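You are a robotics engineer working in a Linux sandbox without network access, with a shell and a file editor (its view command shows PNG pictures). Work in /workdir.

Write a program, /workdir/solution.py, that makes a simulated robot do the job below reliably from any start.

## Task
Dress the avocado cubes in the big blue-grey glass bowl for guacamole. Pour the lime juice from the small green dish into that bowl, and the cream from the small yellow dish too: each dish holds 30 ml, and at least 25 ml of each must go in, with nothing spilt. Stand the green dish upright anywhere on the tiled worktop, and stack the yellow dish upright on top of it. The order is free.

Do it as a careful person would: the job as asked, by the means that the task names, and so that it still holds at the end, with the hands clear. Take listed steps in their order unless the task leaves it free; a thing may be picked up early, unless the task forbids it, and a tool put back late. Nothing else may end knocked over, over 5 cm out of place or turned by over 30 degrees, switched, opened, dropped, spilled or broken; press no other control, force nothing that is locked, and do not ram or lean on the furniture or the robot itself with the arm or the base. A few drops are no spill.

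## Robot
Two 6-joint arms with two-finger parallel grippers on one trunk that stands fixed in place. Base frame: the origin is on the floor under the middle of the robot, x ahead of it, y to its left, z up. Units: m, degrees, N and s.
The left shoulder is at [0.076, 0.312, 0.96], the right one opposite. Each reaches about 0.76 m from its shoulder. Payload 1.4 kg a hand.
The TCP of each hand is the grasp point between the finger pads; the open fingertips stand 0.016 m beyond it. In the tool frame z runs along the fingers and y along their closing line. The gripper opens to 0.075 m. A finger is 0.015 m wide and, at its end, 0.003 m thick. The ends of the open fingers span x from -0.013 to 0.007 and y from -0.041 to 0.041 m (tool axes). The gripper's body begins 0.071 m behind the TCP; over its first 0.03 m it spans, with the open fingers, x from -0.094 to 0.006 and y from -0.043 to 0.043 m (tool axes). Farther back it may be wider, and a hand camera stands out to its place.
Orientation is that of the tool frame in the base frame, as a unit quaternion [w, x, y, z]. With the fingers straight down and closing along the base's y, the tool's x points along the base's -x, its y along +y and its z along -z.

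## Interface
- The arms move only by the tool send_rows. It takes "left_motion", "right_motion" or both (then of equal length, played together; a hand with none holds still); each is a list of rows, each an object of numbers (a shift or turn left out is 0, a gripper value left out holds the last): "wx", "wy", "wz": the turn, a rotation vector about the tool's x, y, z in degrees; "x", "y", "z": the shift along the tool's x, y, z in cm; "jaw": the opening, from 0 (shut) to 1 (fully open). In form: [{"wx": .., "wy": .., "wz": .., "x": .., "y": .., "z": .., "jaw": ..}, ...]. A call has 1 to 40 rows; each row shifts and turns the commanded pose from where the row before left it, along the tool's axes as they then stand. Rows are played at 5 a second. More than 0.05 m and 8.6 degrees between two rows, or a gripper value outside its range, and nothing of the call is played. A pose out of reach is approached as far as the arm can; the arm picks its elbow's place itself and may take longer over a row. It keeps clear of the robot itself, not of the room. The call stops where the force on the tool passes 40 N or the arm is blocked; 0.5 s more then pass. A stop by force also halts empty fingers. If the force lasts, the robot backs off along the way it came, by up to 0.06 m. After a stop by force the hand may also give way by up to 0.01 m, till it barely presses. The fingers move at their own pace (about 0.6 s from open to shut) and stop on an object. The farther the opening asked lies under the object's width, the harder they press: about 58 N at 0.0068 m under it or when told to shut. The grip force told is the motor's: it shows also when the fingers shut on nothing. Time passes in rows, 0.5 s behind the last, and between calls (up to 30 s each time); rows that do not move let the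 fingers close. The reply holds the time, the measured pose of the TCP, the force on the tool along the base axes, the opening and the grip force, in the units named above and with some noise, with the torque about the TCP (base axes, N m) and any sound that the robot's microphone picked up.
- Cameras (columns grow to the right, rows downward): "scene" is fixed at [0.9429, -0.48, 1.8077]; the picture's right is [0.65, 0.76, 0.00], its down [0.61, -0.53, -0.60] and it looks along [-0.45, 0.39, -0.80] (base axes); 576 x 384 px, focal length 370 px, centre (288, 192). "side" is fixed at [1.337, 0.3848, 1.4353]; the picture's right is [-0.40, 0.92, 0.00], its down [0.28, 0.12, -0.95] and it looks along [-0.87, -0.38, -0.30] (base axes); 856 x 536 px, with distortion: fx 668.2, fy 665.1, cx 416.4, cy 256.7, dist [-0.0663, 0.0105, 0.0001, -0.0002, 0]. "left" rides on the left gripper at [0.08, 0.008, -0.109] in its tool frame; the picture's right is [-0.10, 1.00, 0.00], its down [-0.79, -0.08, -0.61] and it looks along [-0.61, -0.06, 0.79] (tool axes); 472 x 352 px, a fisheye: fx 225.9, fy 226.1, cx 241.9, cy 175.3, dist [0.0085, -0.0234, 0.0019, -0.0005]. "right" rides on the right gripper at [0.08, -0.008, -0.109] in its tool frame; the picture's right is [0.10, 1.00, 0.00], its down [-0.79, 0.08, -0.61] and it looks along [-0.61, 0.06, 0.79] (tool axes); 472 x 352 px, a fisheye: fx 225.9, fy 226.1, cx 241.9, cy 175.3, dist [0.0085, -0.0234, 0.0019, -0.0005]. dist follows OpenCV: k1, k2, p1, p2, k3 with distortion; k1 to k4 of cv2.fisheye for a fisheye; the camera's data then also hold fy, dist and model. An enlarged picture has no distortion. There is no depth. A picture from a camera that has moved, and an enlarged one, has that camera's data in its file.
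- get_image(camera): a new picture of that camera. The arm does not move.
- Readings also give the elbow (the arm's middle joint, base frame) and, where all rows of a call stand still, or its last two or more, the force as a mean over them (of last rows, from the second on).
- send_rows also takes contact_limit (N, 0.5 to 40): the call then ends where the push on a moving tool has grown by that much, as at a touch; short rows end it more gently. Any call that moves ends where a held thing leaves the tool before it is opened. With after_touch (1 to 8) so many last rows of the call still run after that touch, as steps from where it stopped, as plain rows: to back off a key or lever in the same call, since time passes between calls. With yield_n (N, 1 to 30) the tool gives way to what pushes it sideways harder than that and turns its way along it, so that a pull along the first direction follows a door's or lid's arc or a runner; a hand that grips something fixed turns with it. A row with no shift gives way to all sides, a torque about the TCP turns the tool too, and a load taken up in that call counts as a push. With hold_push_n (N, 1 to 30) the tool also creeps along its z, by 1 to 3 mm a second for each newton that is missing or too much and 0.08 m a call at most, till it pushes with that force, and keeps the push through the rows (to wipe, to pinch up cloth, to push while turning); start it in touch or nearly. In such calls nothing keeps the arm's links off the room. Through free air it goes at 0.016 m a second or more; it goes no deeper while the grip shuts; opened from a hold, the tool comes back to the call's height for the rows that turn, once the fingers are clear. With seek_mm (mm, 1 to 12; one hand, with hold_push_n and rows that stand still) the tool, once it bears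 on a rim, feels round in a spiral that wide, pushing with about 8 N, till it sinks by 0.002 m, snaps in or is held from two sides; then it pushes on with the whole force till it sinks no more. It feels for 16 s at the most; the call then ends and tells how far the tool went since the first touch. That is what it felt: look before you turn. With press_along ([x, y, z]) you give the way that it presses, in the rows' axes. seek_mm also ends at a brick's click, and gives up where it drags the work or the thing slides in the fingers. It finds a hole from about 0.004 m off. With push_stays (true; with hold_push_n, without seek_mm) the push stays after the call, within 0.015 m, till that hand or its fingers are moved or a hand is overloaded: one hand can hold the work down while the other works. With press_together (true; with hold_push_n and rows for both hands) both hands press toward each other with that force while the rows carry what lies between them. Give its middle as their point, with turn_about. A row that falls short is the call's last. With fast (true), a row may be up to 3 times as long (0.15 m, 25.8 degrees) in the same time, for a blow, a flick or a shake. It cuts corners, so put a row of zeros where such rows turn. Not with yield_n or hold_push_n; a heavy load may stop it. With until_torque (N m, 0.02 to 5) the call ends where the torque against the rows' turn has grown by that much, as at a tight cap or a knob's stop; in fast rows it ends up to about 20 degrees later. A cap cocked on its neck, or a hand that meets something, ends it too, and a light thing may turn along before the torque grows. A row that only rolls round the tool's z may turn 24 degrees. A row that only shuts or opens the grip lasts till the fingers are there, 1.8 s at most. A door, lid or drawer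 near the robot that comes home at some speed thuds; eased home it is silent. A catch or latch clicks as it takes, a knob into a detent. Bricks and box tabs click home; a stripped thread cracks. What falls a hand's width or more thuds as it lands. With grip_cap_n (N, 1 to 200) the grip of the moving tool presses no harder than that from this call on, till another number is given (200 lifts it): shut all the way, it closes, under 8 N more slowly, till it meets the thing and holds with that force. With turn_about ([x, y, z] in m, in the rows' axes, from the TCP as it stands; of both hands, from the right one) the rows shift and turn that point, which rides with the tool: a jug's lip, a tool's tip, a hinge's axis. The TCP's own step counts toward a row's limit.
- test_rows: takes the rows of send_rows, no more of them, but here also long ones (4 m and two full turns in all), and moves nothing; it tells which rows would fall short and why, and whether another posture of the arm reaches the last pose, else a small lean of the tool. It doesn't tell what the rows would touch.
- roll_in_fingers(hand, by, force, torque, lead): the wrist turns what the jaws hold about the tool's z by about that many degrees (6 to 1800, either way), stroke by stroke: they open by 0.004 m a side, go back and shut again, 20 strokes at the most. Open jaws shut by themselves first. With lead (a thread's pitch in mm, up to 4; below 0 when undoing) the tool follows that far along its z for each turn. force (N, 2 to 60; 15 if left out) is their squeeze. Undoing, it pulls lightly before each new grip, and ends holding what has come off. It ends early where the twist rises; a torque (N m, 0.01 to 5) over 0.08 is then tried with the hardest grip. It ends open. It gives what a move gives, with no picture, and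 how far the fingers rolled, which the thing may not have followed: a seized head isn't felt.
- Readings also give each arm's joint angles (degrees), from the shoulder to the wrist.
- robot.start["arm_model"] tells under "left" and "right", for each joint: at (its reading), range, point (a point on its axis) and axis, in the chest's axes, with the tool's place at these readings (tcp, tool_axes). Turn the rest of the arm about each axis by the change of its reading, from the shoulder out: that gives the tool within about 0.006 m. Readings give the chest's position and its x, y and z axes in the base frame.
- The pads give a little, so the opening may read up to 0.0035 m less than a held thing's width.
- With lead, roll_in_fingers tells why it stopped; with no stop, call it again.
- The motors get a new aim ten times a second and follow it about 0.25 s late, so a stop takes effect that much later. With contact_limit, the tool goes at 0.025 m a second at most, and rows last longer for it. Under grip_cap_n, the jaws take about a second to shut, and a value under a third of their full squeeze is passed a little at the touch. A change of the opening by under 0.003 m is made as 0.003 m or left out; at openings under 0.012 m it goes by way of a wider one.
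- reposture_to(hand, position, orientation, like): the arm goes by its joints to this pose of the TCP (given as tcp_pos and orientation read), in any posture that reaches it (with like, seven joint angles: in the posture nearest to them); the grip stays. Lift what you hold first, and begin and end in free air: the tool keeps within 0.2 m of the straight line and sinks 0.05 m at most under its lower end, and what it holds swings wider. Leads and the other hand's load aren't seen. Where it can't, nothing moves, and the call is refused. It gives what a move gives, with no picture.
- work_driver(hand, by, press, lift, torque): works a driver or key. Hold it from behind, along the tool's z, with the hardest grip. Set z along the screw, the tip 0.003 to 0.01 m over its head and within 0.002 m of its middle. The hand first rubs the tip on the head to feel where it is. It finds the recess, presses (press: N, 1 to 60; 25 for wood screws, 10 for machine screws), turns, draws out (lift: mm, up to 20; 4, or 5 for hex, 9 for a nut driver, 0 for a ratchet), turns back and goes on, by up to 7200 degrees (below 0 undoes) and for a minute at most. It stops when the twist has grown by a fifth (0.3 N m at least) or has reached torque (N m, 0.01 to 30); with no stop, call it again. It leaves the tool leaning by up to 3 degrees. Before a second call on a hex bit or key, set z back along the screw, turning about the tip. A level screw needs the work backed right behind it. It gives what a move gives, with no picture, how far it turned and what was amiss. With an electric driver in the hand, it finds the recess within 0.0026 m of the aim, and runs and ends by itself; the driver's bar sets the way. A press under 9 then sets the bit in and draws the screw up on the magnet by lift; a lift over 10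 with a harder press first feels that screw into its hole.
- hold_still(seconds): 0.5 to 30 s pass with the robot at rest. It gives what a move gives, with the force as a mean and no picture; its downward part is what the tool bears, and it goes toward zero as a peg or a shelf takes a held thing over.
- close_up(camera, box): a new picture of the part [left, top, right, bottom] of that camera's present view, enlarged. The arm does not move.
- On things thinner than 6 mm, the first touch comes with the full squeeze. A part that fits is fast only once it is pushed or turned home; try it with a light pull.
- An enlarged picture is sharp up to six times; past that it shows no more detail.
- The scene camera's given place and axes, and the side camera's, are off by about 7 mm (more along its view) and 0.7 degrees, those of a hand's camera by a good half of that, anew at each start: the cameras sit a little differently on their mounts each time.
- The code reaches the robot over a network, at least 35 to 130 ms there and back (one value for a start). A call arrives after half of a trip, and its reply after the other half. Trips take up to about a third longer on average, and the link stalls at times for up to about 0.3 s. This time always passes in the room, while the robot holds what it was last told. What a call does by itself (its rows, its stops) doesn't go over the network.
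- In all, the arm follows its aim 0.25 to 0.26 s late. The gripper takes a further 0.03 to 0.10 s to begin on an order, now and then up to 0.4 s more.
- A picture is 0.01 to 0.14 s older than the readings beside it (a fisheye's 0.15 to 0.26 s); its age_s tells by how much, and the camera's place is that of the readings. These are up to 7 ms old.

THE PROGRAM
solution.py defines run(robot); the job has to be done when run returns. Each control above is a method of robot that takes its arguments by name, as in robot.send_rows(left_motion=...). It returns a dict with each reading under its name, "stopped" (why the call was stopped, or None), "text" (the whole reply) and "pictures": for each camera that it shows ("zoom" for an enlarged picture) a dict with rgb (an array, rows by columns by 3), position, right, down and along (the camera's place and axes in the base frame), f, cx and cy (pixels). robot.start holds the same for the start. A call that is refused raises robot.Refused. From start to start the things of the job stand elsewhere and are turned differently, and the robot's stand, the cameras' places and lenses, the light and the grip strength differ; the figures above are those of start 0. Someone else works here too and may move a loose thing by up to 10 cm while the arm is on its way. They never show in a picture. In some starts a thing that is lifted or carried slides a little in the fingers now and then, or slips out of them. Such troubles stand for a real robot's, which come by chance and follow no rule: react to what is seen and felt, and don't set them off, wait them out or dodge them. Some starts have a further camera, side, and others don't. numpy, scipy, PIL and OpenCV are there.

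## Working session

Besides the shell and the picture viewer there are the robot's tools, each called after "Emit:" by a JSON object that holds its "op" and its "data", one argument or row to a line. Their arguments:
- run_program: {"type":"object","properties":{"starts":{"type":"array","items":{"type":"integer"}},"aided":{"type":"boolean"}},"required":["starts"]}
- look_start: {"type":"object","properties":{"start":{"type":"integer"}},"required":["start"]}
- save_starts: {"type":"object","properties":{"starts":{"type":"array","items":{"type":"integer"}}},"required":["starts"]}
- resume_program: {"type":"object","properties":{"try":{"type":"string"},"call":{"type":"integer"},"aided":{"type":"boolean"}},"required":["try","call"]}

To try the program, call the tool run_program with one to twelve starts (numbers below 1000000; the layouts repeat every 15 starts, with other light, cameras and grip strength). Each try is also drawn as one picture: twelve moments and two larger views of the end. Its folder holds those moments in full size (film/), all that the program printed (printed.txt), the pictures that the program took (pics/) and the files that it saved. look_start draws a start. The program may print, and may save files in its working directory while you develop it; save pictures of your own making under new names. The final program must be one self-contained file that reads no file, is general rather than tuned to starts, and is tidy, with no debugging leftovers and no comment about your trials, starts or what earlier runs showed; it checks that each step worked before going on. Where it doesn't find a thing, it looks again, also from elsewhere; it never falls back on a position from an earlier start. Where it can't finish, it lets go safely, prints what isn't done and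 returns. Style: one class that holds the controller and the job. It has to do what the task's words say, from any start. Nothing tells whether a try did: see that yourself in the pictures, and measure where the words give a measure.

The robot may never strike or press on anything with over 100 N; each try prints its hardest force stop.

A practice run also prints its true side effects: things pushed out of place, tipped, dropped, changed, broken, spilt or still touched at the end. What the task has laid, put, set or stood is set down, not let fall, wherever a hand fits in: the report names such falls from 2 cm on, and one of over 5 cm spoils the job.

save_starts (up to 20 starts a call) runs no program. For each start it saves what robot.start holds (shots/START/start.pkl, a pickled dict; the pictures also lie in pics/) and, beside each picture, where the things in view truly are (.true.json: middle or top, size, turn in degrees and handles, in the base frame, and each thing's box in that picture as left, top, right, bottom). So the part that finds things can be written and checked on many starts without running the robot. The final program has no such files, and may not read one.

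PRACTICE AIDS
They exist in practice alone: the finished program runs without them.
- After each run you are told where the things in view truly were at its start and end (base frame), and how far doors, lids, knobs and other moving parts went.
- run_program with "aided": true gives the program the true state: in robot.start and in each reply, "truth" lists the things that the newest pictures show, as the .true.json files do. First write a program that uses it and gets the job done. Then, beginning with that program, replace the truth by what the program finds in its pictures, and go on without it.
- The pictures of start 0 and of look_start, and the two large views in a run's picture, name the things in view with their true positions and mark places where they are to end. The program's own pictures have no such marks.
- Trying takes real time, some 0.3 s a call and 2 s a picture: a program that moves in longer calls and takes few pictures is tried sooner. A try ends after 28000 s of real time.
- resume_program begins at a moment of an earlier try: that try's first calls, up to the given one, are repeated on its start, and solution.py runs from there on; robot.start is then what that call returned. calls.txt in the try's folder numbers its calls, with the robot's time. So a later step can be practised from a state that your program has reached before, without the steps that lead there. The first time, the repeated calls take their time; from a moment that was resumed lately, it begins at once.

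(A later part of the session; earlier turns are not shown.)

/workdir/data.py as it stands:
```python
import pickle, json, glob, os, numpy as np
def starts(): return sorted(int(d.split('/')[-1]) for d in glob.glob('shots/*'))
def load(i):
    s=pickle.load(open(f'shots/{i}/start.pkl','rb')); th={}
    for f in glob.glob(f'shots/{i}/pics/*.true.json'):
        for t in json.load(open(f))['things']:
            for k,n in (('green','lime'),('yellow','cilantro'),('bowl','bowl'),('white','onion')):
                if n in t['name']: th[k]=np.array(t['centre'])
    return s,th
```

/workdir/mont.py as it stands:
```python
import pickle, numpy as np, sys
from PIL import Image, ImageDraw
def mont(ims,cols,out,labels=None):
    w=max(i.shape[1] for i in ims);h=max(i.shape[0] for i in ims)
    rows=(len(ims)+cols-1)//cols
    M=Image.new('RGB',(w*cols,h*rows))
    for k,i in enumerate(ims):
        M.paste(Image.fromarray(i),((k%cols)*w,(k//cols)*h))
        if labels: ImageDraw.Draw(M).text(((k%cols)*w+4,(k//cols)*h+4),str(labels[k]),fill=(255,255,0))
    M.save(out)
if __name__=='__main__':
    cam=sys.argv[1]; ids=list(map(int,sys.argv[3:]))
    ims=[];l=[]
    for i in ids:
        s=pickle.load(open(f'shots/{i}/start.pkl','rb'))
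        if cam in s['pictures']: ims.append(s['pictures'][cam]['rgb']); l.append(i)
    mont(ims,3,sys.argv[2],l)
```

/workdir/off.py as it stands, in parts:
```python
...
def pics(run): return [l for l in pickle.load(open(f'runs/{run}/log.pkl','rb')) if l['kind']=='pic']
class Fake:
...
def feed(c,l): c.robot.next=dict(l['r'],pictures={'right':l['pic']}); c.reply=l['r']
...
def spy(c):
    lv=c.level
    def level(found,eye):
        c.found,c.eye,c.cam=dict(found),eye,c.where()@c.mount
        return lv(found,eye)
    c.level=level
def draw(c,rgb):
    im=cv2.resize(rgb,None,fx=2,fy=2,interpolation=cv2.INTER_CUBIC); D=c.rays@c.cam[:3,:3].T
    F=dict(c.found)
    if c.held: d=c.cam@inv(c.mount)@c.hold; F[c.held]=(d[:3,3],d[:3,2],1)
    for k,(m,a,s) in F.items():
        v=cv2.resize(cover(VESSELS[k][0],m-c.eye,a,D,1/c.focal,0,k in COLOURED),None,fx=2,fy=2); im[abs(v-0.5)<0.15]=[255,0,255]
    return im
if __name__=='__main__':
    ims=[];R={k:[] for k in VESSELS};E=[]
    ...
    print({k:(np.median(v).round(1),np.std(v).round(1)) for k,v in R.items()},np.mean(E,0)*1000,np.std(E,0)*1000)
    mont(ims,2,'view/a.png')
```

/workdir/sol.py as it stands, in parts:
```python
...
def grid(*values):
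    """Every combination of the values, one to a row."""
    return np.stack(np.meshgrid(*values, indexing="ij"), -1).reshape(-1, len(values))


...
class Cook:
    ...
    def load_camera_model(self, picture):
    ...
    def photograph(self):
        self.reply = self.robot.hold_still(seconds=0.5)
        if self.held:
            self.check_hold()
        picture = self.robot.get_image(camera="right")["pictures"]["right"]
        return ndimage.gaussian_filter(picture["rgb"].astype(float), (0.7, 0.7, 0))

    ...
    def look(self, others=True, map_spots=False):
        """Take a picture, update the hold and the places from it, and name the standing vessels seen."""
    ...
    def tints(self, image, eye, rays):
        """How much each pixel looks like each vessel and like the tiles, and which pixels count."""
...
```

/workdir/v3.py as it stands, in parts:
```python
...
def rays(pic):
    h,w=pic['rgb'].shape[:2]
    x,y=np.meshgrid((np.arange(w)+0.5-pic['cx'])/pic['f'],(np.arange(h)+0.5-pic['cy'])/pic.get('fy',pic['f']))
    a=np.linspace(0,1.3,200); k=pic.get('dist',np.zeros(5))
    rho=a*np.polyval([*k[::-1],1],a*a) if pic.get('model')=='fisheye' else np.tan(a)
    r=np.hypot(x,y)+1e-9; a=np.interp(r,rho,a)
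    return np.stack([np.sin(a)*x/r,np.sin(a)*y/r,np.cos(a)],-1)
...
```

```bash
cd /workdir; d=$(ls -d runs/* | tail -1); echo $d; cut -c1-230 $d/trace.txt
```

```text
runs/011_start1
#1 t2.0 get_ready/line n7 at [ 0.403 -0.299  1.014] err [ 5. -0.  4.] w 0.075  
#2 t4.2 get_ready/line n8 at [ 0.369 -0.302  1.141] err [-1. -2.  1.] w 0.075  
#5 t6.5 survey/travel n3 at [ 0.369 -0.302  1.14 ] err [-1. -2.  1.] w 0.075  
#7   LOOK survey/level g[ 5. -4. -0.] 0.92 b[ 9. -4.  0.] 0.84 y[ 2. -4.  0.] 0.96 w[ 0.671 -0.474  0.934] 0.81 mis [-0.1 -0.5  0.1] [-2.  0.  0.] 
   PLAN plan_grasp [1.0, 35.0, 54.5, 1.112] 0.0s
#8 t11.5 pick/travel n10 at [ 0.55  -0.226  1.007] err [-6. -5. -2.] w 0.0328  
#9 t12.4 pick/settle n2 at [ 0.555 -0.22   1.01 ] err [-1.  0.  1.] w 0.0328  
#11   LOOK pick/level g[18. 11. -1.] 0.92 b[17. 11.  5.] 0.84 y[14.  7.  1.] 0.89 mis [ 0.6 -3.6 -0.9] [-8. -2.  4.] 
   PLAN plan_grasp [-1.0, -40.0, 54.5, 1.01] 0.0s
#12 t19.0 pick/travel n16 at [ 0.565 -0.227  1.01 ] err [-3.  1.  2.] w 0.0328  
#14   LOOK pick/level g[14. -9. -1.] 0.95 y[ 14. -13.   1.] 0.94 w[ 0.683 -0.495  0.953] 0.77 mis [-0.4 -3.8  0.5] [-5.  1.  7.] 
   PLAN plan_grasp [1.0, 15.0, 54.5, 0.686] 0.0s
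#15 t24.2 pick/travel n13 at [ 0.57 -0.21  1.01] err [-3.  0.  1.] w 0.0328  
#17   LOOK pick/level g[26.  3. -1.] 0.95 b[16. -2.  2.] 0.89 y[22. -0.  1.] 0.91 w[ 0.668 -0.461  0.949] 0.88 mis [ 0.6 -5.3 -0.9] [-10.  -2.   8.] 
   PLAN plan_grasp [1.0, 40.0, 54.5, 1.301] 0.0s
#18 t28.8 pick/travel n7 at [ 0.575 -0.22   1.011] err [-1. -1.  2.] w 0.0328  
#20   LOOK pick/level g[33. 17. -0.] 0.92 b[27. 15. 10.] 0.82 y[26. 10.  1.] 0.75 mis [ 1.5 -7.  -2. ] [-15.  -6.   8.] 
   PLAN plan_grasp [1.0, 37.0, 54.5, 1.187] 0.0s
#21 t33.5 pick/home_in/line n8 at [ 0.599 -0.19   0.981] err [-3. -2.  2.] w 0.0328  
#22 t34.5 pick/home_in/settle n2 at [ 0.601 -0.188  0.979] err [-1.  0.  0.] w 0.0328  
#24   LOOK pick/home_in/level g[32. 16. -0.] 0.93 b[20. -1. 12.] 0.74 y[26. 11.  0.] 0.83 w[ 0.783 -0.196  0.938] 0.73 mis [ 1.8 -8.1 -2.5] [-19.  -7.   8.] 
#25 t37.5 pick/home_in/line n2 at [ 0.604 -0.188  0.982] err [3. 1. 3.] w 0.0328  
#26 t38.5 pick/home_in/settle n2 at [ 0.603 -0.189  0.979] err [ 2. -0.  0.] w 0.0328  
#28   LOOK pick/home_in/level g[34. 14. -0.] 0.93 b[21.  2. 10.] 0.72 y[29.  9.  0.] 0.84 w[ 1.17  -0.53   0.909] 0.77 mis [ 2.1 -8.5 -2.8] [-20.  -8.   8.] 
#29 t43.3 pick/home_in/line n6 at [ 0.611 -0.185  0.952] err [-2. -1.  3.] w 0.0328  
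#30 t44.3 pick/home_in/settle n2 at [ 0.613 -0.184  0.953] err [ 0. -1.  4.] w 0.0328  
#31 t45.3 pick/home_in/settle n2 at [ 0.612 -0.184  0.948] err [ 0. -0. -1.] w 0.0328  
#33   LOOK pick/home_in/level g[27. 10.  0.] 0.90 b[17.  4. -1.] 0.71 y[23.  8. -1.] 0.83 mis [ 2.7 -8.5 -3.6] [-19. -10.  10.] 
#34 t48.0 pick/home_in/line n3 at [ 0.608 -0.186  0.941] err [ 3.  1. -8.] w 0.0328  
#35 t49.0 pick/home_in/settle n2 at [ 0.605 -0.186  0.942] err [-0.  2. -7.] w 0.0328  
#36 t49.9 pick/home_in/settle n2 at [ 0.603 -0.187  0.945] err [-2.  1. -4.] w 0.0328  
#37 t50.9 pick/home_in/settle n2 at [ 0.603 -0.187  0.945] err [-2.  0. -4.] w 0.0328  
#38 t51.8 pick/home_in/settle n2 at [ 0.604 -0.188  0.948] err [-1. -0. -2.] w 0.0328  
#40   LOOK pick/home_in/level g[29.  7.  0.] 0.89 b[19.  4. -4.] 0.72 y[25.  4. -1.] 0.84 mis [ 3.  -8.6 -4. ] [-18. -11.  11.] 
#41 t54.4 pick/home_in/line n2 at [ 0.607 -0.192  0.951] err [-0. -1.  1.] w 0.0328  
#43   LOOK pick/home_in/level g[22.  5.  0.] 0.90 b[15. -4. -2.] 0.72 y[15.  2. -0.] 0.86 mis [ 2.2 -5.5 -2.7] [-12.  -8.   6.] 
#44 t58.1 pick/grip n5 at [ 0.603 -0.196  0.96 ] err [ 4. -3. 10.] w 0.0069  
#45 t60.3 pick/rise/line n8 at [ 0.579 -0.198  1.003] err [-0. -1. -6.] w 0.0068 g [0.588, -0.228, 0.977] t8  
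#47   LOOK pick/level b[18.  6. -2.] 0.90 y[19.  2.  0.] 0.84 mis [ 1.6 -4.1 -2. ] [-9. -6.  4.] HOLD [ 12.8 -39.4  20.6] lean 50.3 roll -3.6 e[16.  4.  0.]
#48 t67.3 pour/survey/travel n17 at [ 0.373 -0.3    1.112] err [ 3. -0.  2.] w 0.0068 g [0.366, -0.333, 1.09] t3  
#50   LOOK pour/survey/level b[ 23. -15.   0.] 0.92 mis [ 1.4 -3.5 -1.8] [-7. -5.  4.] HOLD [ 12.7 -39.2  21.4] lean 50.4 roll -4.2 e[14. -6. -1.]
   PLAN pour room 18 [ 11.  20. 119. -66.  54. 100.] tilt 103 [-0.039  0.002  0.122]
#51 t73.5 pour/travel n20 at [ 0.504 -0.012  1.108] err [-1. -3.  2.] w 0.0068 g [0.512, -0.046, 1.086] t3  
#53   LOOK pour/level b[ 43. -11.   2.] 0.70 mis [ 1.4 -3.2 -1.8] [-6. -5.  4.] HOLD [ 13.6 -39.1  21.1] lean 51.0 roll -4.7 e[13. -2. -0.]
   PLAN pour room 18 [ 11.  21. 118. -64.  54. 100.] tilt 103 [-0.053 -0.005  0.122]
#54 t76.4 pour/line n2 at [ 0.508 -0.013  1.109] err [-3. -2.  0.] w 0.0068 g [0.515, -0.045, 1.088] t3  
#55 t82.6 pour n28 at [ 0.521 -0.076  1.128] err [-2.  1.  6.] w 0.0068 g [0.513, -0.051, 1.094] t103  
#56 t83.6 pour/settle n2 at [ 0.522 -0.078  1.122] err [-1. -1.  1.] w 0.0068 g [0.515, -0.053, 1.089] t103  
#59   LOOK pour/level mis [ 1.4 -3.2 -1.8] [-6. -5.  4.] HOLD [ 13.2 -38.7  17. ] lean 47.6 roll -3.8 e[15.  2. -0.]
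#60 t96.6 pour n28 at [ 0.513 -0.014  1.106] err [ 2. -3. -2.] w 0.0068 g [0.522, -0.048, 1.085] t4  
#61 t101.3 stand_on_worktop/survey/travel n20 at [ 0.37  -0.302  1.11 ] err [-0. -2. -0.] w 0.0068 g [0.363, -0.337, 1.09] t3  
#63   LOOK stand_on_worktop/survey/level b[ 15. -15.  -1.] 0.91 mis [ 1.1 -3.  -1.5] [-6. -4.  4.] HOLD [ 12.8 -39.   20.7] lean 49.5 roll -4.5 e[13. -4. -1.]
   PLAN plan_spot [[0.55, -0.55, 0.933], 0] 0.4s
#64 t108.0 stand_on_worktop/travel n19 at [ 0.54  -0.509  1.011] err [-3.  1. -2.] w 0.0068 g [0.535, -0.545, 0.991] t3  
#66   LOOK stand_on_worktop/level y[ 8.  2. -0.] 0.97 wX 0.80 mis [-0.9 -2.1  0.6] [-3.  3.  3.] HOLD [ 13.1 -39.2  20.2] lean 49.6 roll -4.4 e[ 9.  4. -4.]
#67 t114.2 stand_on_worktop/line n6 at [ 0.544 -0.51   0.977] err [ 1. -0.  3.] w 0.0068 g [0.542, -0.553, 0.96] t5  
#68 t115.2 stand_on_worktop/settle n2 at [ 0.543 -0.509  0.973] err [-0. -0.  0.] w 0.0068 g [0.54, -0.554, 0.957] t5  
#70   LOOK stand_on_worktop/level y[7. 5. 0.] 0.98 mis [-1.4 -1.8  1.1] [-2.  5.  4.] HOLD [ 13.5 -39.4  20.3] lean 49.8 roll -4.6 e[ 9.  6. -6.]
#71 t120.6 stand_on_worktop/set_down/line n8 at [ 0.541 -0.509  0.952] err [-2.  0.  1.] w 0.0068 g [0.538, -0.556, 0.939] t5  
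#72 t121.3 stand_on_worktop/set_down n1 at [ 0.54  -0.508  0.95 ] err [-3.  1. -1.] w 0.0068 g [0.538, -0.555, 0.937] t5  
#73 t122.1 stand_on_worktop/set_down n1 at [ 0.54  -0.508  0.95 ] err [-3.  1. -2.] w 0.0068 g [0.538, -0.555, 0.936] t5  
#74 t122.9 stand_on_worktop/set_down n1 at [ 0.54  -0.508  0.949] err [-3.  1. -2.] w 0.0068 g [0.538, -0.555, 0.936] t5  
#75 t124.0 stand_on_worktop/set_down/line n3 at [ 0.54  -0.509  0.949] err [-3.  0.  2.] w 0.0068 g [0.538, -0.555, 0.936] t5  
#76 t124.8 stand_on_worktop/set_down/let_go n1 at [ 0.54  -0.509  0.95 ] err [-0. -0.  0.] w 0.0068  
#77 t126.6 stand_on_worktop/set_down/let_go/grip n5 at [ 0.541 -0.51   0.951] err [ 1. -1.  2.] w 0.0328  
#78 t128.8 stand_on_worktop/set_down/rise/line n8 at [ 0.513 -0.498  1.002] err [ 0. -1. -7.] w 0.0328  
#79 t131.6 survey/travel n11 at [ 0.372 -0.301  1.136] err [ 2. -2. -3.] w 0.0328  
#81   LOOK survey/level g[10.  5.  0.] 0.90 b[15.  6.  1.] 0.86 y[11.  3. -0.] 0.96 w[ 0.682 -0.467  0.935] 0.83 mis [-0.8 -1.7  0.5] [-1.  3.  4.] 
#82 t135.1 survey/travel n3 at [ 0.371 -0.303  1.138] err [ 1. -3. -2.] w 0.0328  
#84   LOOK survey/level g[11.  1.  0.] 0.90 b[12.  1.  0.] 0.88 y[11.  1. -0.] 0.96 w[ 0.682 -0.47   0.936] 0.82 mis [-0.5 -1.7  0.1] [-1.  2.  4.] 
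   PLAN plan_grasp [-1.0, 0.0, 54.5, 0.007] 0.0s
#85 t140.5 pick/travel n10 at [ 0.578 -0.381  1.008] err [-2. -0. -1.] w 0.0328  
#87   LOOK pick/level g[ 5. 13.  0.] 0.82 y[12.  8. -0.] 0.97 w[30. 10.  1.] 0.79 mis [-1.1 -2.6  0.9] [-5.  4.  3.] 
   PLAN plan_grasp [-1.0, 0.0, 54.5, 0.007] 0.0s
#88 t145.9 pick/home_in/line n7 at [ 0.598 -0.375  0.98 ] err [-5. -2.  1.] w 0.0328  
#89 t146.9 pick/home_in/settle n2 at [ 0.602 -0.374  0.98 ] err [-1. -1.  1.] w 0.0328  
#91   LOOK pick/home_in/level g[ 5. 15. -1.] 0.74 y[12.  8.  0.] 0.97 mis [-1.2 -2.8  1.1] [-6.  5.  3.] 
#92 t150.7 pick/home_in/line n6 at [ 0.618 -0.374  0.955] err [ 4. -1.  6.] w 0.0328  
#93 t151.7 pick/home_in/settle n2 at [ 0.615 -0.373  0.948] err [ 0. -0. -1.] w 0.0328  
#95   LOOK pick/home_in/level y[13.  9.  0.] 0.96 mis [-1.8 -4.8  1.9] [-9.  7.  7.] 
#96 t154.3 pick/home_in/line n3 at [ 0.616 -0.372  0.947] err [-0. -0. -2.] w 0.0328  
#98   LOOK pick/home_in/level g[-1. 15. -0.] 0.74 y[ 4.  6. -0.] 0.98 mis [-1.1 -1.3  0.9] [-3.  4.  1.] 
#99 t157.6 pick/grip n5 at [ 0.609 -0.374  0.949] err [1. 1. 1.] w 0.0086  
#100 t159.7 pick/rise/line n8 at [ 0.589 -0.371  0.991] err [  1.   1. -18.] w 0.0081 y [0.584, -0.338, 0.972] t4  
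#102   LOOK pick/level g[-1. 14.  0.] 0.79 w[54.  5. -4.] 0.70 mis [-1.1 -1.2  0.8] [-2.  4.  2.] HOLD [13.4 40.  10.7] lean 49.6 roll 3.3 e[ 5.  7. -0.]
#103 t165.7 pour/survey/travel n16 at [ 0.373 -0.302  1.11 ] err [ 3. -2.  0.] w 0.0081 y [0.367, -0.267, 1.096] t1  
#105   LOOK pour/survey/level g[3. 3. 0.] 0.91 b[ 2. -9.  1.] 0.90 w[ 0.671 -0.467  0.934] 0.82 mis [-0.4 -0.7  0.1] [1. 2. 2.] HOLD [13.6 40.  11. ] lean 49.8 roll 3.8 e[ 4.  3. -4.]
   PLAN pour room 12 [  42.   21.  125.  -76.  117. -106.] tilt 110 [-0.02  -0.032  0.122]
#106 t171.9 pour/travel n18 at [ 0.553 -0.108  1.106] err [ 1. -5.  4.] w 0.0081 y [0.528, -0.081, 1.095] t2  
#108   LOOK pour/level mis [-0.4 -0.7  0.1] [1. 2. 2.] HOLD [13.7 39.5 10. ] lean 49.2 roll 3.8 e[-1.  4. -4.]
#110   LOOK pour/level mis [-0.4 -0.7  0.1] [1. 2. 2.] HOLD [13.8 39.6 10.1] lean 49.3 roll 3.8 e[-1.  4. -4.]
   PLAN recover None 0.0s
#111 t181.2 pour/survey/travel n17 at [ 0.372 -0.302  1.113] err [ 2. -2.  3.] w 0.0079 y [0.368, -0.263, 1.102] t2  
#113   LOOK pour/survey/level g[3. 1. 0.] 0.91 b[  2. -11.  -1.] 0.92 w[ 0.67  -0.47   0.935] 0.83 mis [-0.3 -0.7 -0. ] [1. 1. 2.] HOLD [13.5 40.1 11.3] lean 49.6 roll 3.9 e[ 4.  1. -5.]
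   PLAN pour room 12 [  42.   21.  125.  -76.  118. -106.] tilt 110 [-0.02  -0.032  0.122]
#114 t186.8 pour/travel n17 at [ 0.552 -0.11   1.101] err [ 0. -6.  1.] w 0.0079 y [0.526, -0.083, 1.091] t2  
#116   LOOK pour/level mis [-0.3 -0.7 -0. ] [1. 1. 2.] HOLD [13.7 39.6 10.2] lean 49.1 roll 3.8 e[-1.  3. -4.]
#118   LOOK pour/level mis [-0.3 -0.7 -0. ] [1. 1. 2.] HOLD [13.7 39.6 10.3] lean 49.1 roll 3.8 e[-1.  3. -4.]
   PLAN recover None 0.0s
#119 t195.5 pour/survey/travel n17 at [ 0.373 -0.301  1.11 ] err [ 3. -1. -0.] w 0.0079 y [0.369, -0.261, 1.099] t2  
#121   LOOK pour/survey/level g[ 3. -0.  0.] 0.91 b[  1. -13.  -1.] 0.90 w[ 0.67  -0.472  0.934] 0.82 mis [-0.2 -0.7 -0.1] [1. 1. 3.] HOLD [13.4 40.2 11.7] lean 49.6 roll 3.8 e[ 4.  1. -5.]
   PLAN pour room 12 [  42.   20.  126.  -76.  118. -106.] tilt 110 [-0.02  -0.032  0.122]
#122 t201.3 pour/travel n17 at [ 0.55  -0.112  1.102] err [ 0. -5.  2.] w 0.0079 y [0.524, -0.085, 1.092] t2  
#124   LOOK pour/level mis [-0.2 -0.7 -0.1] [1. 1. 3.] HOLD [13.7 39.6 10.6] lean 49.1 roll 3.8 e[ 0.  4. -4.]
#126   LOOK pour/level mis [-0.2 -0.7 -0.1] [1. 1. 3.] HOLD [13.5 39.7 10.5] lean 48.8 roll 3.8 e[ 0.  3. -4.]
   PLAN recover None 0.0s
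#127 t210.7 pour/survey/travel n17 at [ 0.374 -0.3    1.112] err [4. 0. 2.] w 0.0078 y [0.37, -0.259, 1.102] t2  
#129   LOOK pour/survey/level g[ 4. -2.  0.] 0.91 b[  1. -14.  -1.] 0.89 w[ 0.672 -0.473  0.934] 0.82 mis [-0.2 -0.8 -0.2] [1. 0. 3.] HOLD [13.4 40.1 11.8] lean 49.5 roll 3.9 e[ 4.  0. -6.]
   PLAN pour room 12 [  42.   20.  126.  -76.  118. -106.] tilt 110 [-0.02  -0.032  0.122]
#130 t216.8 pour/travel n17 at [ 0.551 -0.113  1.102] err [ 0. -4.  2.] w 0.0078 y [0.524, -0.085, 1.092] t2  
#132   LOOK pour/level mis [-0.2 -0.8 -0.2] [1. 0. 3.] HOLD [13.5 39.6 10.7] lean 48.8 roll 3.8 e[ 0.  3. -5.]
#134   LOOK pour/level w[ 0.698 -0.013  0.941] 0.72 mis [-0.   0.3 -0.2] [ 6. -0.  3.] HOLD [13.6 39.7 10.8] lean 49.0 roll 3.8 e[-2.  1. -8.]
   PLAN recover None 0.0s
#135 t226.3 pour/survey/travel n17 at [ 0.373 -0.3    1.109] err [ 3. -0. -1.] w 0.0078 y [0.372, -0.259, 1.103] t3  
#137   LOOK pour/survey/level g[ 1. -1.  0.] 0.90 b[ -2. -14.  -2.] 0.91 w[ 0.667 -0.472  0.934] 0.82 mis [-0.2 -0.6 -0.2] [2. 1. 3.] HOLD [13.2 40.2 12.1] lean 49.2 roll 4.0 e[ 4.  0. -6.]
   PLAN pour room 15 [  44.   24.  113.  -66.  132. -103.] tilt 103 [-0.005 -0.025  0.122]
#138 t232.1 pour/travel n17 at [ 0.556 -0.111  1.1  ] err [-0. -6.  1.] w 0.0077 y [0.535, -0.079, 1.09] t3  
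#140   LOOK pour/level w[ 0.676 -0.042  0.941] 0.74 mis [-0.1  1.  -0.1] [8. 0. 3.] HOLD [13.8 39.9 11.4] lean 49.1 roll 4.5 e[ -3.   1. -10.]
#142   LOOK pour/level w[ 0.658 -0.053  0.939] 0.76 mis [ 0.   2.5 -0.1] [14. -0.  3.] HOLD [13.8 40.  11.5] lean 49.1 roll 4.6 e[ -7.  -1. -15.]
   PLAN recover None 0.0s
#143 t241.7 pour/survey/travel n18 at [ 0.371 -0.301  1.109] err [ 1. -1. -1.] w 0.0077 y [0.376, -0.261, 1.11] t6  
#145   LOOK pour/survey/level g[-5.  3. -0.] 0.89 b[-11. -17.  -3.] 0.91 w[ 0.657 -0.468  0.932] 0.83 mis [-0.1  0.1 -0.2] [4. 0. 3.] HOLD [12.9 40.3 12.4] lean 48.8 roll 3.8 e[ 2.  1. -8.]
   PLAN pour room 12 [  42.   22.  124.  -76.  119. -106.] tilt 110 [-0.002 -0.022  0.122]
#146 t247.8 pour/travel n17 at [ 0.557 -0.108  1.099] err [ 1. -6.  1.] w 0.0077 y [0.532, -0.079, 1.091] t3  
#148   LOOK pour/level mis [-0.1  0.1 -0.2] [4. 0. 3.] HOLD [13.3 39.9 11.2] lean 48.2 roll 3.8 e[-1.  2. -7.]
#150   LOOK pour/level mis [-0.1  0.1 -0.2] [4. 0. 3.] HOLD [13.2 39.9 11.1] lean 48.0 roll 3.8 e[-1.  2. -7.]
   PLAN recover None 0.0s
#151 t256.5 give_up/stand_on_worktop/survey/travel n18 at [ 0.374 -0.304  1.111] err [ 4. -4.  1.] w 0.0075 y [0.373, -0.263, 1.104] t3  
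#153   LOOK give_up/stand_on_worktop/survey/level g[ 1. -0.  0.] 0.90 b[ -3. -15.  -1.] 0.91 w[ 0.667 -0.472  0.934] 0.83 mis [-0.2 -0.6 -0.2] [2. 1. 3.] HOLD [12.9 40.5 12.8] lean 48.7 roll 3.9 e[ 4.  1. -7.]
   PLAN plan_spot [[0.675, -0.225, 0.933], -10] 0.1s
#154 t263.6 give_up/stand_on_worktop/travel n21 at [ 0.665 -0.267  1.011] err [-1. -2.  2.] w 0.0075 y [0.671, -0.23, 1.001] t2  
#156   LOOK give_up/stand_on_worktop/level wX 0.71 mis [-0.2 -0.6 -0.2] [2. 1. 3.] HOLD [12.6 40.  11.9] lean 47.8 roll 3.5 e[ 3.  3. -4.]
#157 t268.1 give_up/stand_on_worktop/line n7 at [ 0.667 -0.267  0.958] err [ -1.  -2. -10.] w 0.0075 y [0.672, -0.231, 0.947] t1  
#158 t269.1 give_up/stand_on_worktop/settle n2 at [ 0.667 -0.267  0.963] err [-0. -2. -5.] w 0.0075 y [0.673, -0.23, 0.952] t2  
#159 t270.0 give_up/stand_on_worktop/settle n2 at [ 0.667 -0.266  0.963] err [-0. -1. -5.] w 0.0075 y [0.672, -0.23, 0.952] t2  
#160 t271.0 give_up/stand_on_worktop/settle n2 at [ 0.667 -0.265  0.97 ] err [-0.  0.  2.] w 0.0075 y [0.673, -0.229, 0.958] t2  
#162   LOOK give_up/stand_on_worktop/level mis [-0.2 -0.6 -0.2] [2. 1. 3.] HOLD [12.8 39.8 11.5] lean 47.3 roll 3.3 e[ 1.  4. -3.]
#163 t277.2 give_up/stand_on_worktop/set_down/line n9 at [ 0.668 -0.265  0.954] err [0. 0. 8.] w 0.0074 y [0.674, -0.228, 0.943] t2  
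#164 t278.0 give_up/stand_on_worktop/set_down n1 at [ 0.668 -0.265  0.953] err [-1. -0.  7.] w 0.0074 y [0.673, -0.228, 0.942] t2  
#165 t278.7 give_up/stand_on_worktop/set_down n1 at [ 0.664 -0.265  0.948] err [-4.  0.  2.] w 0.0074 y [0.669, -0.228, 0.937] t1  
#166 t279.5 give_up/stand_on_worktop/set_down n1 at [ 0.663 -0.265  0.947] err [-5. -0.  2.] w 0.0074 y [0.669, -0.228, 0.937] t1  
#167 t280.7 give_up/stand_on_worktop/set_down/line n3 at [ 0.664 -0.265  0.945] err [-4. -0.  3.] w 0.0074 y [0.669, -0.228, 0.934] t1  
#168 t281.8 give_up/stand_on_worktop/set_down/line n3 at [ 0.665 -0.265  0.944] err [-3. -0.  7.] w 0.0074 y [0.671, -0.228, 0.934] t2  
#169 t282.6 give_up/stand_on_worktop/set_down/let_go n1 at [ 0.665 -0.266  0.944] err [-0. -1. -0.] w 0.0074  
#170 t284.4 give_up/stand_on_worktop/set_down/let_go/grip n5 at [ 0.666 -0.266  0.945] err [ 0. -1.  1.] w 0.0334  
#171 t286.7 give_up/stand_on_worktop/set_down/rise/line n8 at [ 0.637 -0.269  0.995] err [  2.  -2. -10.] w 0.0334  
#172 t289.7 give_up/travel n12 at [ 0.376 -0.303  1.142] err [ 6. -3.  2.] w 0.0334  
```

```bash
cd /workdir && cat > rp.py <<'EOF'
# replay pictures of a run: rp.py RUN cols n...
from off import *
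import sys
def replay(run,l):
    i=int(run.split('start')[1]); c=Cook(Fake(load(i%15)[0])); c.reply=l['r']; c.load_camera_model(l['pic'])
    for k,v in l['state'].items(): setattr(c,k,pickle.loads(pickle.dumps(v)))
    feed(c,l); spy(c); return c
if __name__=='__main__':
    run=sys.argv[1]; P={l['n']:l for l in pics(run)}; ims=[]
    np.set_printoptions(suppress=True)
    for n in map(int,sys.argv[3:]):
        l=P[n]; c=replay(run,l)
        try: seen=c.look()
        except Setback as e: print(n,e); ims+=[cv2.resize(l['pic']['rgb'],None,fx=2,fy=2)[:460]]*2; continue
        print(n,l['tag'],seen,*['%s %s %.2f'%(k[0],np.degrees(a[:2]).round(1),s) for k,(m,a,s) in c.found.items()])
        m,clear=c.tints(c.photograph(),c.eye,c.rays@c.cam[:3,:3].T)
        o=m['green'][...,None]*[0,255,0]+m['yellow'][...,None]*[255,200,0]+m['white'][...,None]*[160,160,160]+m['bowl'][...,None]*[30,30,255]+~clear[...,None]*[90,0,0]
        ims+=[draw(c,l['pic']['rgb'])[:460],draw(c,np.clip(o,0,255).astype(np.uint8))[:460]]
    mont(ims,int(sys.argv[2]),'view/a.png')
EOF
python rp.py 011_start1 2 11 24 33 108
```

```text
11 pick {'yellow', 'green', 'bowl'} g [5.7 1.3] 0.92 b [-1.6 -3.8] 0.84 y [ 2.6 -0.7] 0.89
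24 pick/home_in {'yellow', 'green', 'white', 'bowl'} g [1.9 0.8] 0.93 b [-7.5 -5.1] 0.74 y [-2.1 -3.4] 0.83 w [ 2.3 -6.2] 0.73
33 pick/home_in {'yellow', 'green', 'bowl'} g [1.1 2.3] 0.90 b [-3.6 -4.1] 0.71 y [ 0.1 -5.8] 0.83
108 pour set()
```

View /workdir/view/a.png

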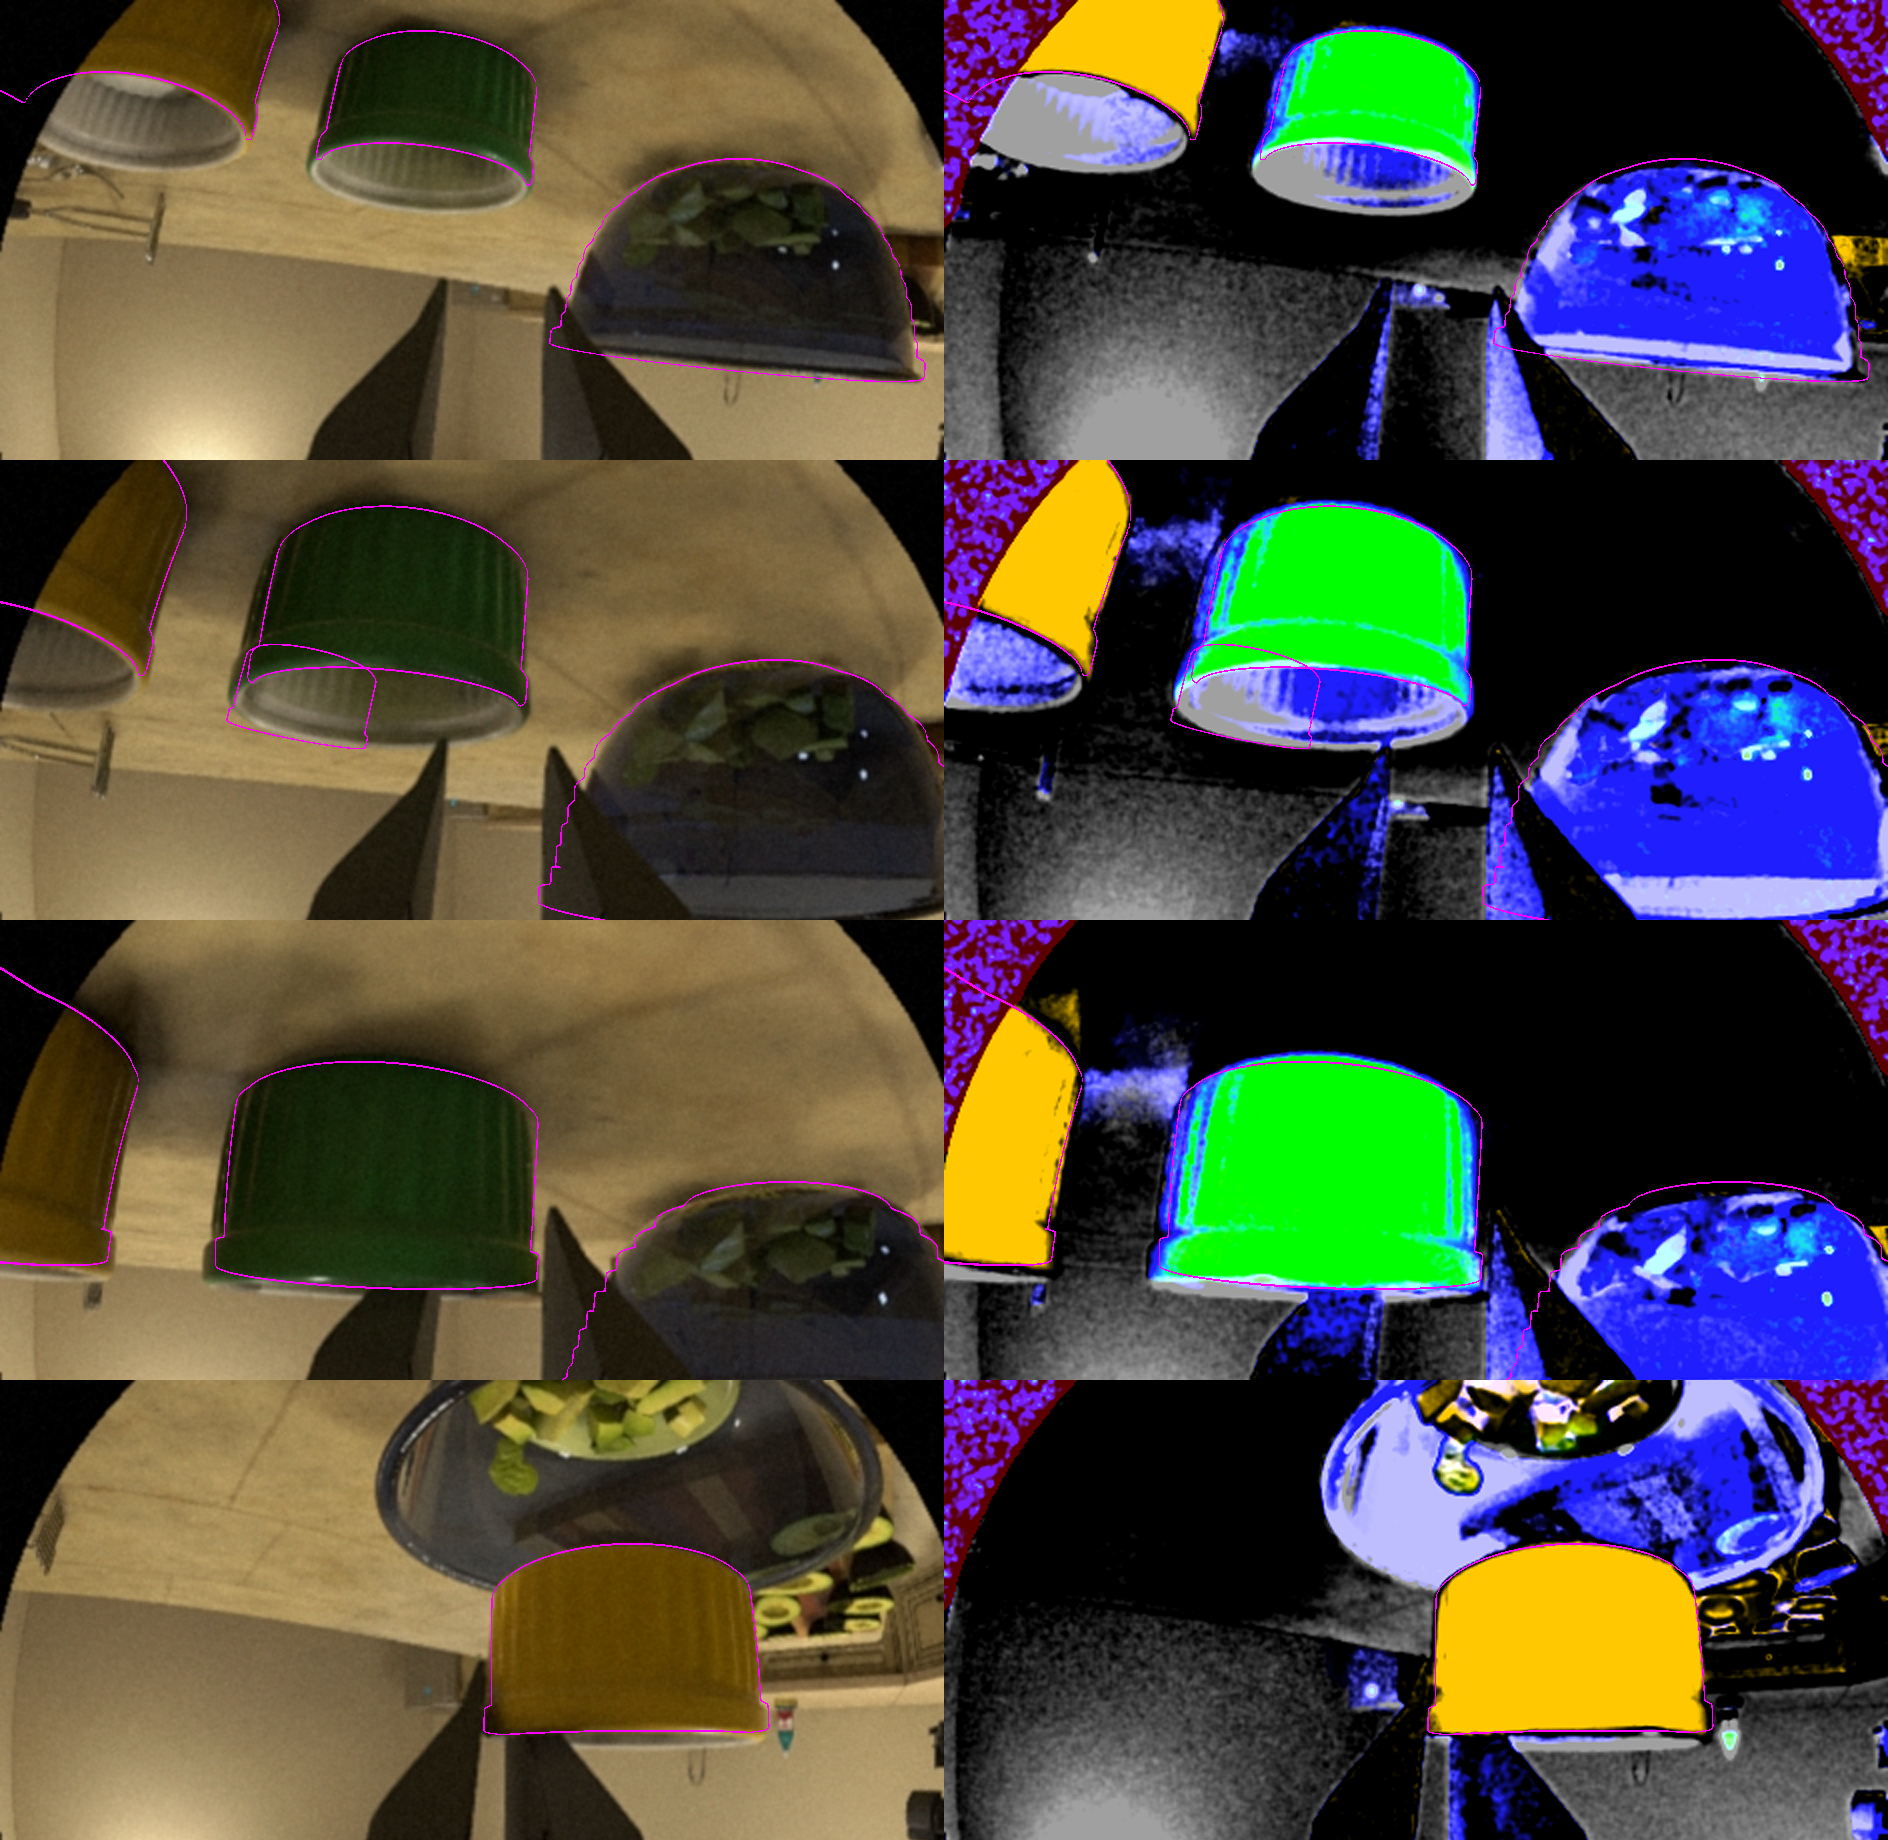

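View /workdir/runs/011_start1/film.png

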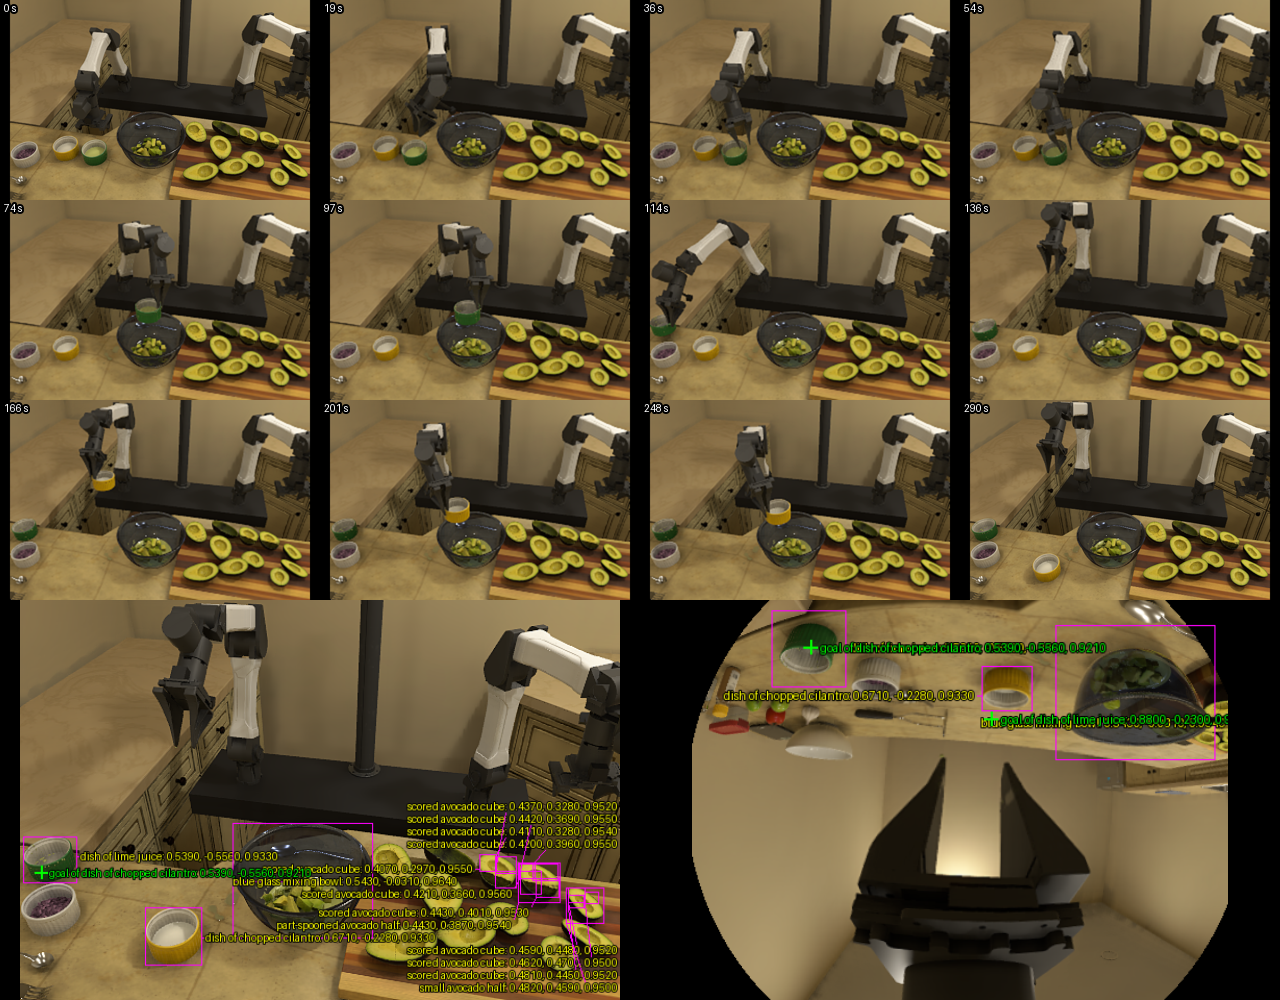

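```bash
cd /workdir && cat > t5.py <<'EOF'
from rp import *
import matplotlib; matplotlib.use('Agg'); import matplotlib.pyplot as plt
P={l['n']:l for l in pics('011_start1')}
fig,ax=plt.subplots(4,4,figsize=(18,12)); ax=ax.ravel(); k=0
for n,cuts in ((24,[('h',45,110,150),('h',80,245,285),('v',195,5,45),('v',195,85,125)]),(33,[('h',130,90,130),('h',135,250,290),('v',185,50,90),('v',185,165,205)]),(53,[]),(95,[])):
    l=P[n]; c=replay('011_start1',l); im=c.photograph()/c.tile
    for d,a,lo,hi in cuts:
        v=im[a,lo:hi] if d=='h' else im[lo:hi,a]
        r,g,b=v.T; x=np.arange(lo,hi)
        ax[k].plot(x,r,'r.-',x,g,'g.-',x,b,'b',x,(g-r)/(g+r+0.1),'k.-',x,g-r,'m'); ax[k].set_title(f'{n} {d} {a}'); ax[k].grid(); k+=1
for n in (24,33,53,66):
    l=P[n]; c=replay('011_start1',l); im=c.photograph()/c.tile; r,g,b=np.moveaxis(im,-1,0)
    ax[k].imshow(((g-r)/(g+r+0.1))[:220,70:400],vmin=-0.05,vmax=0.3,cmap='turbo'); ax[k+4].imshow((g-r)[:220,70:400],vmin=-0.03,vmax=0.2,cmap='turbo'); k+=1
plt.tight_layout(); plt.savefig('view/a.png',dpi=90)
EOF
python t5.py
```

```text
Traceback (most recent call last):
  File "/workdir/t5.py", line 2, in <module>
    import matplotlib; matplotlib.use('Agg'); import matplotlib.pyplot as plt
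    ^^^^^^^^^^^^^^^^^
ModuleNotFoundError: No module named 'matplotlib'
```

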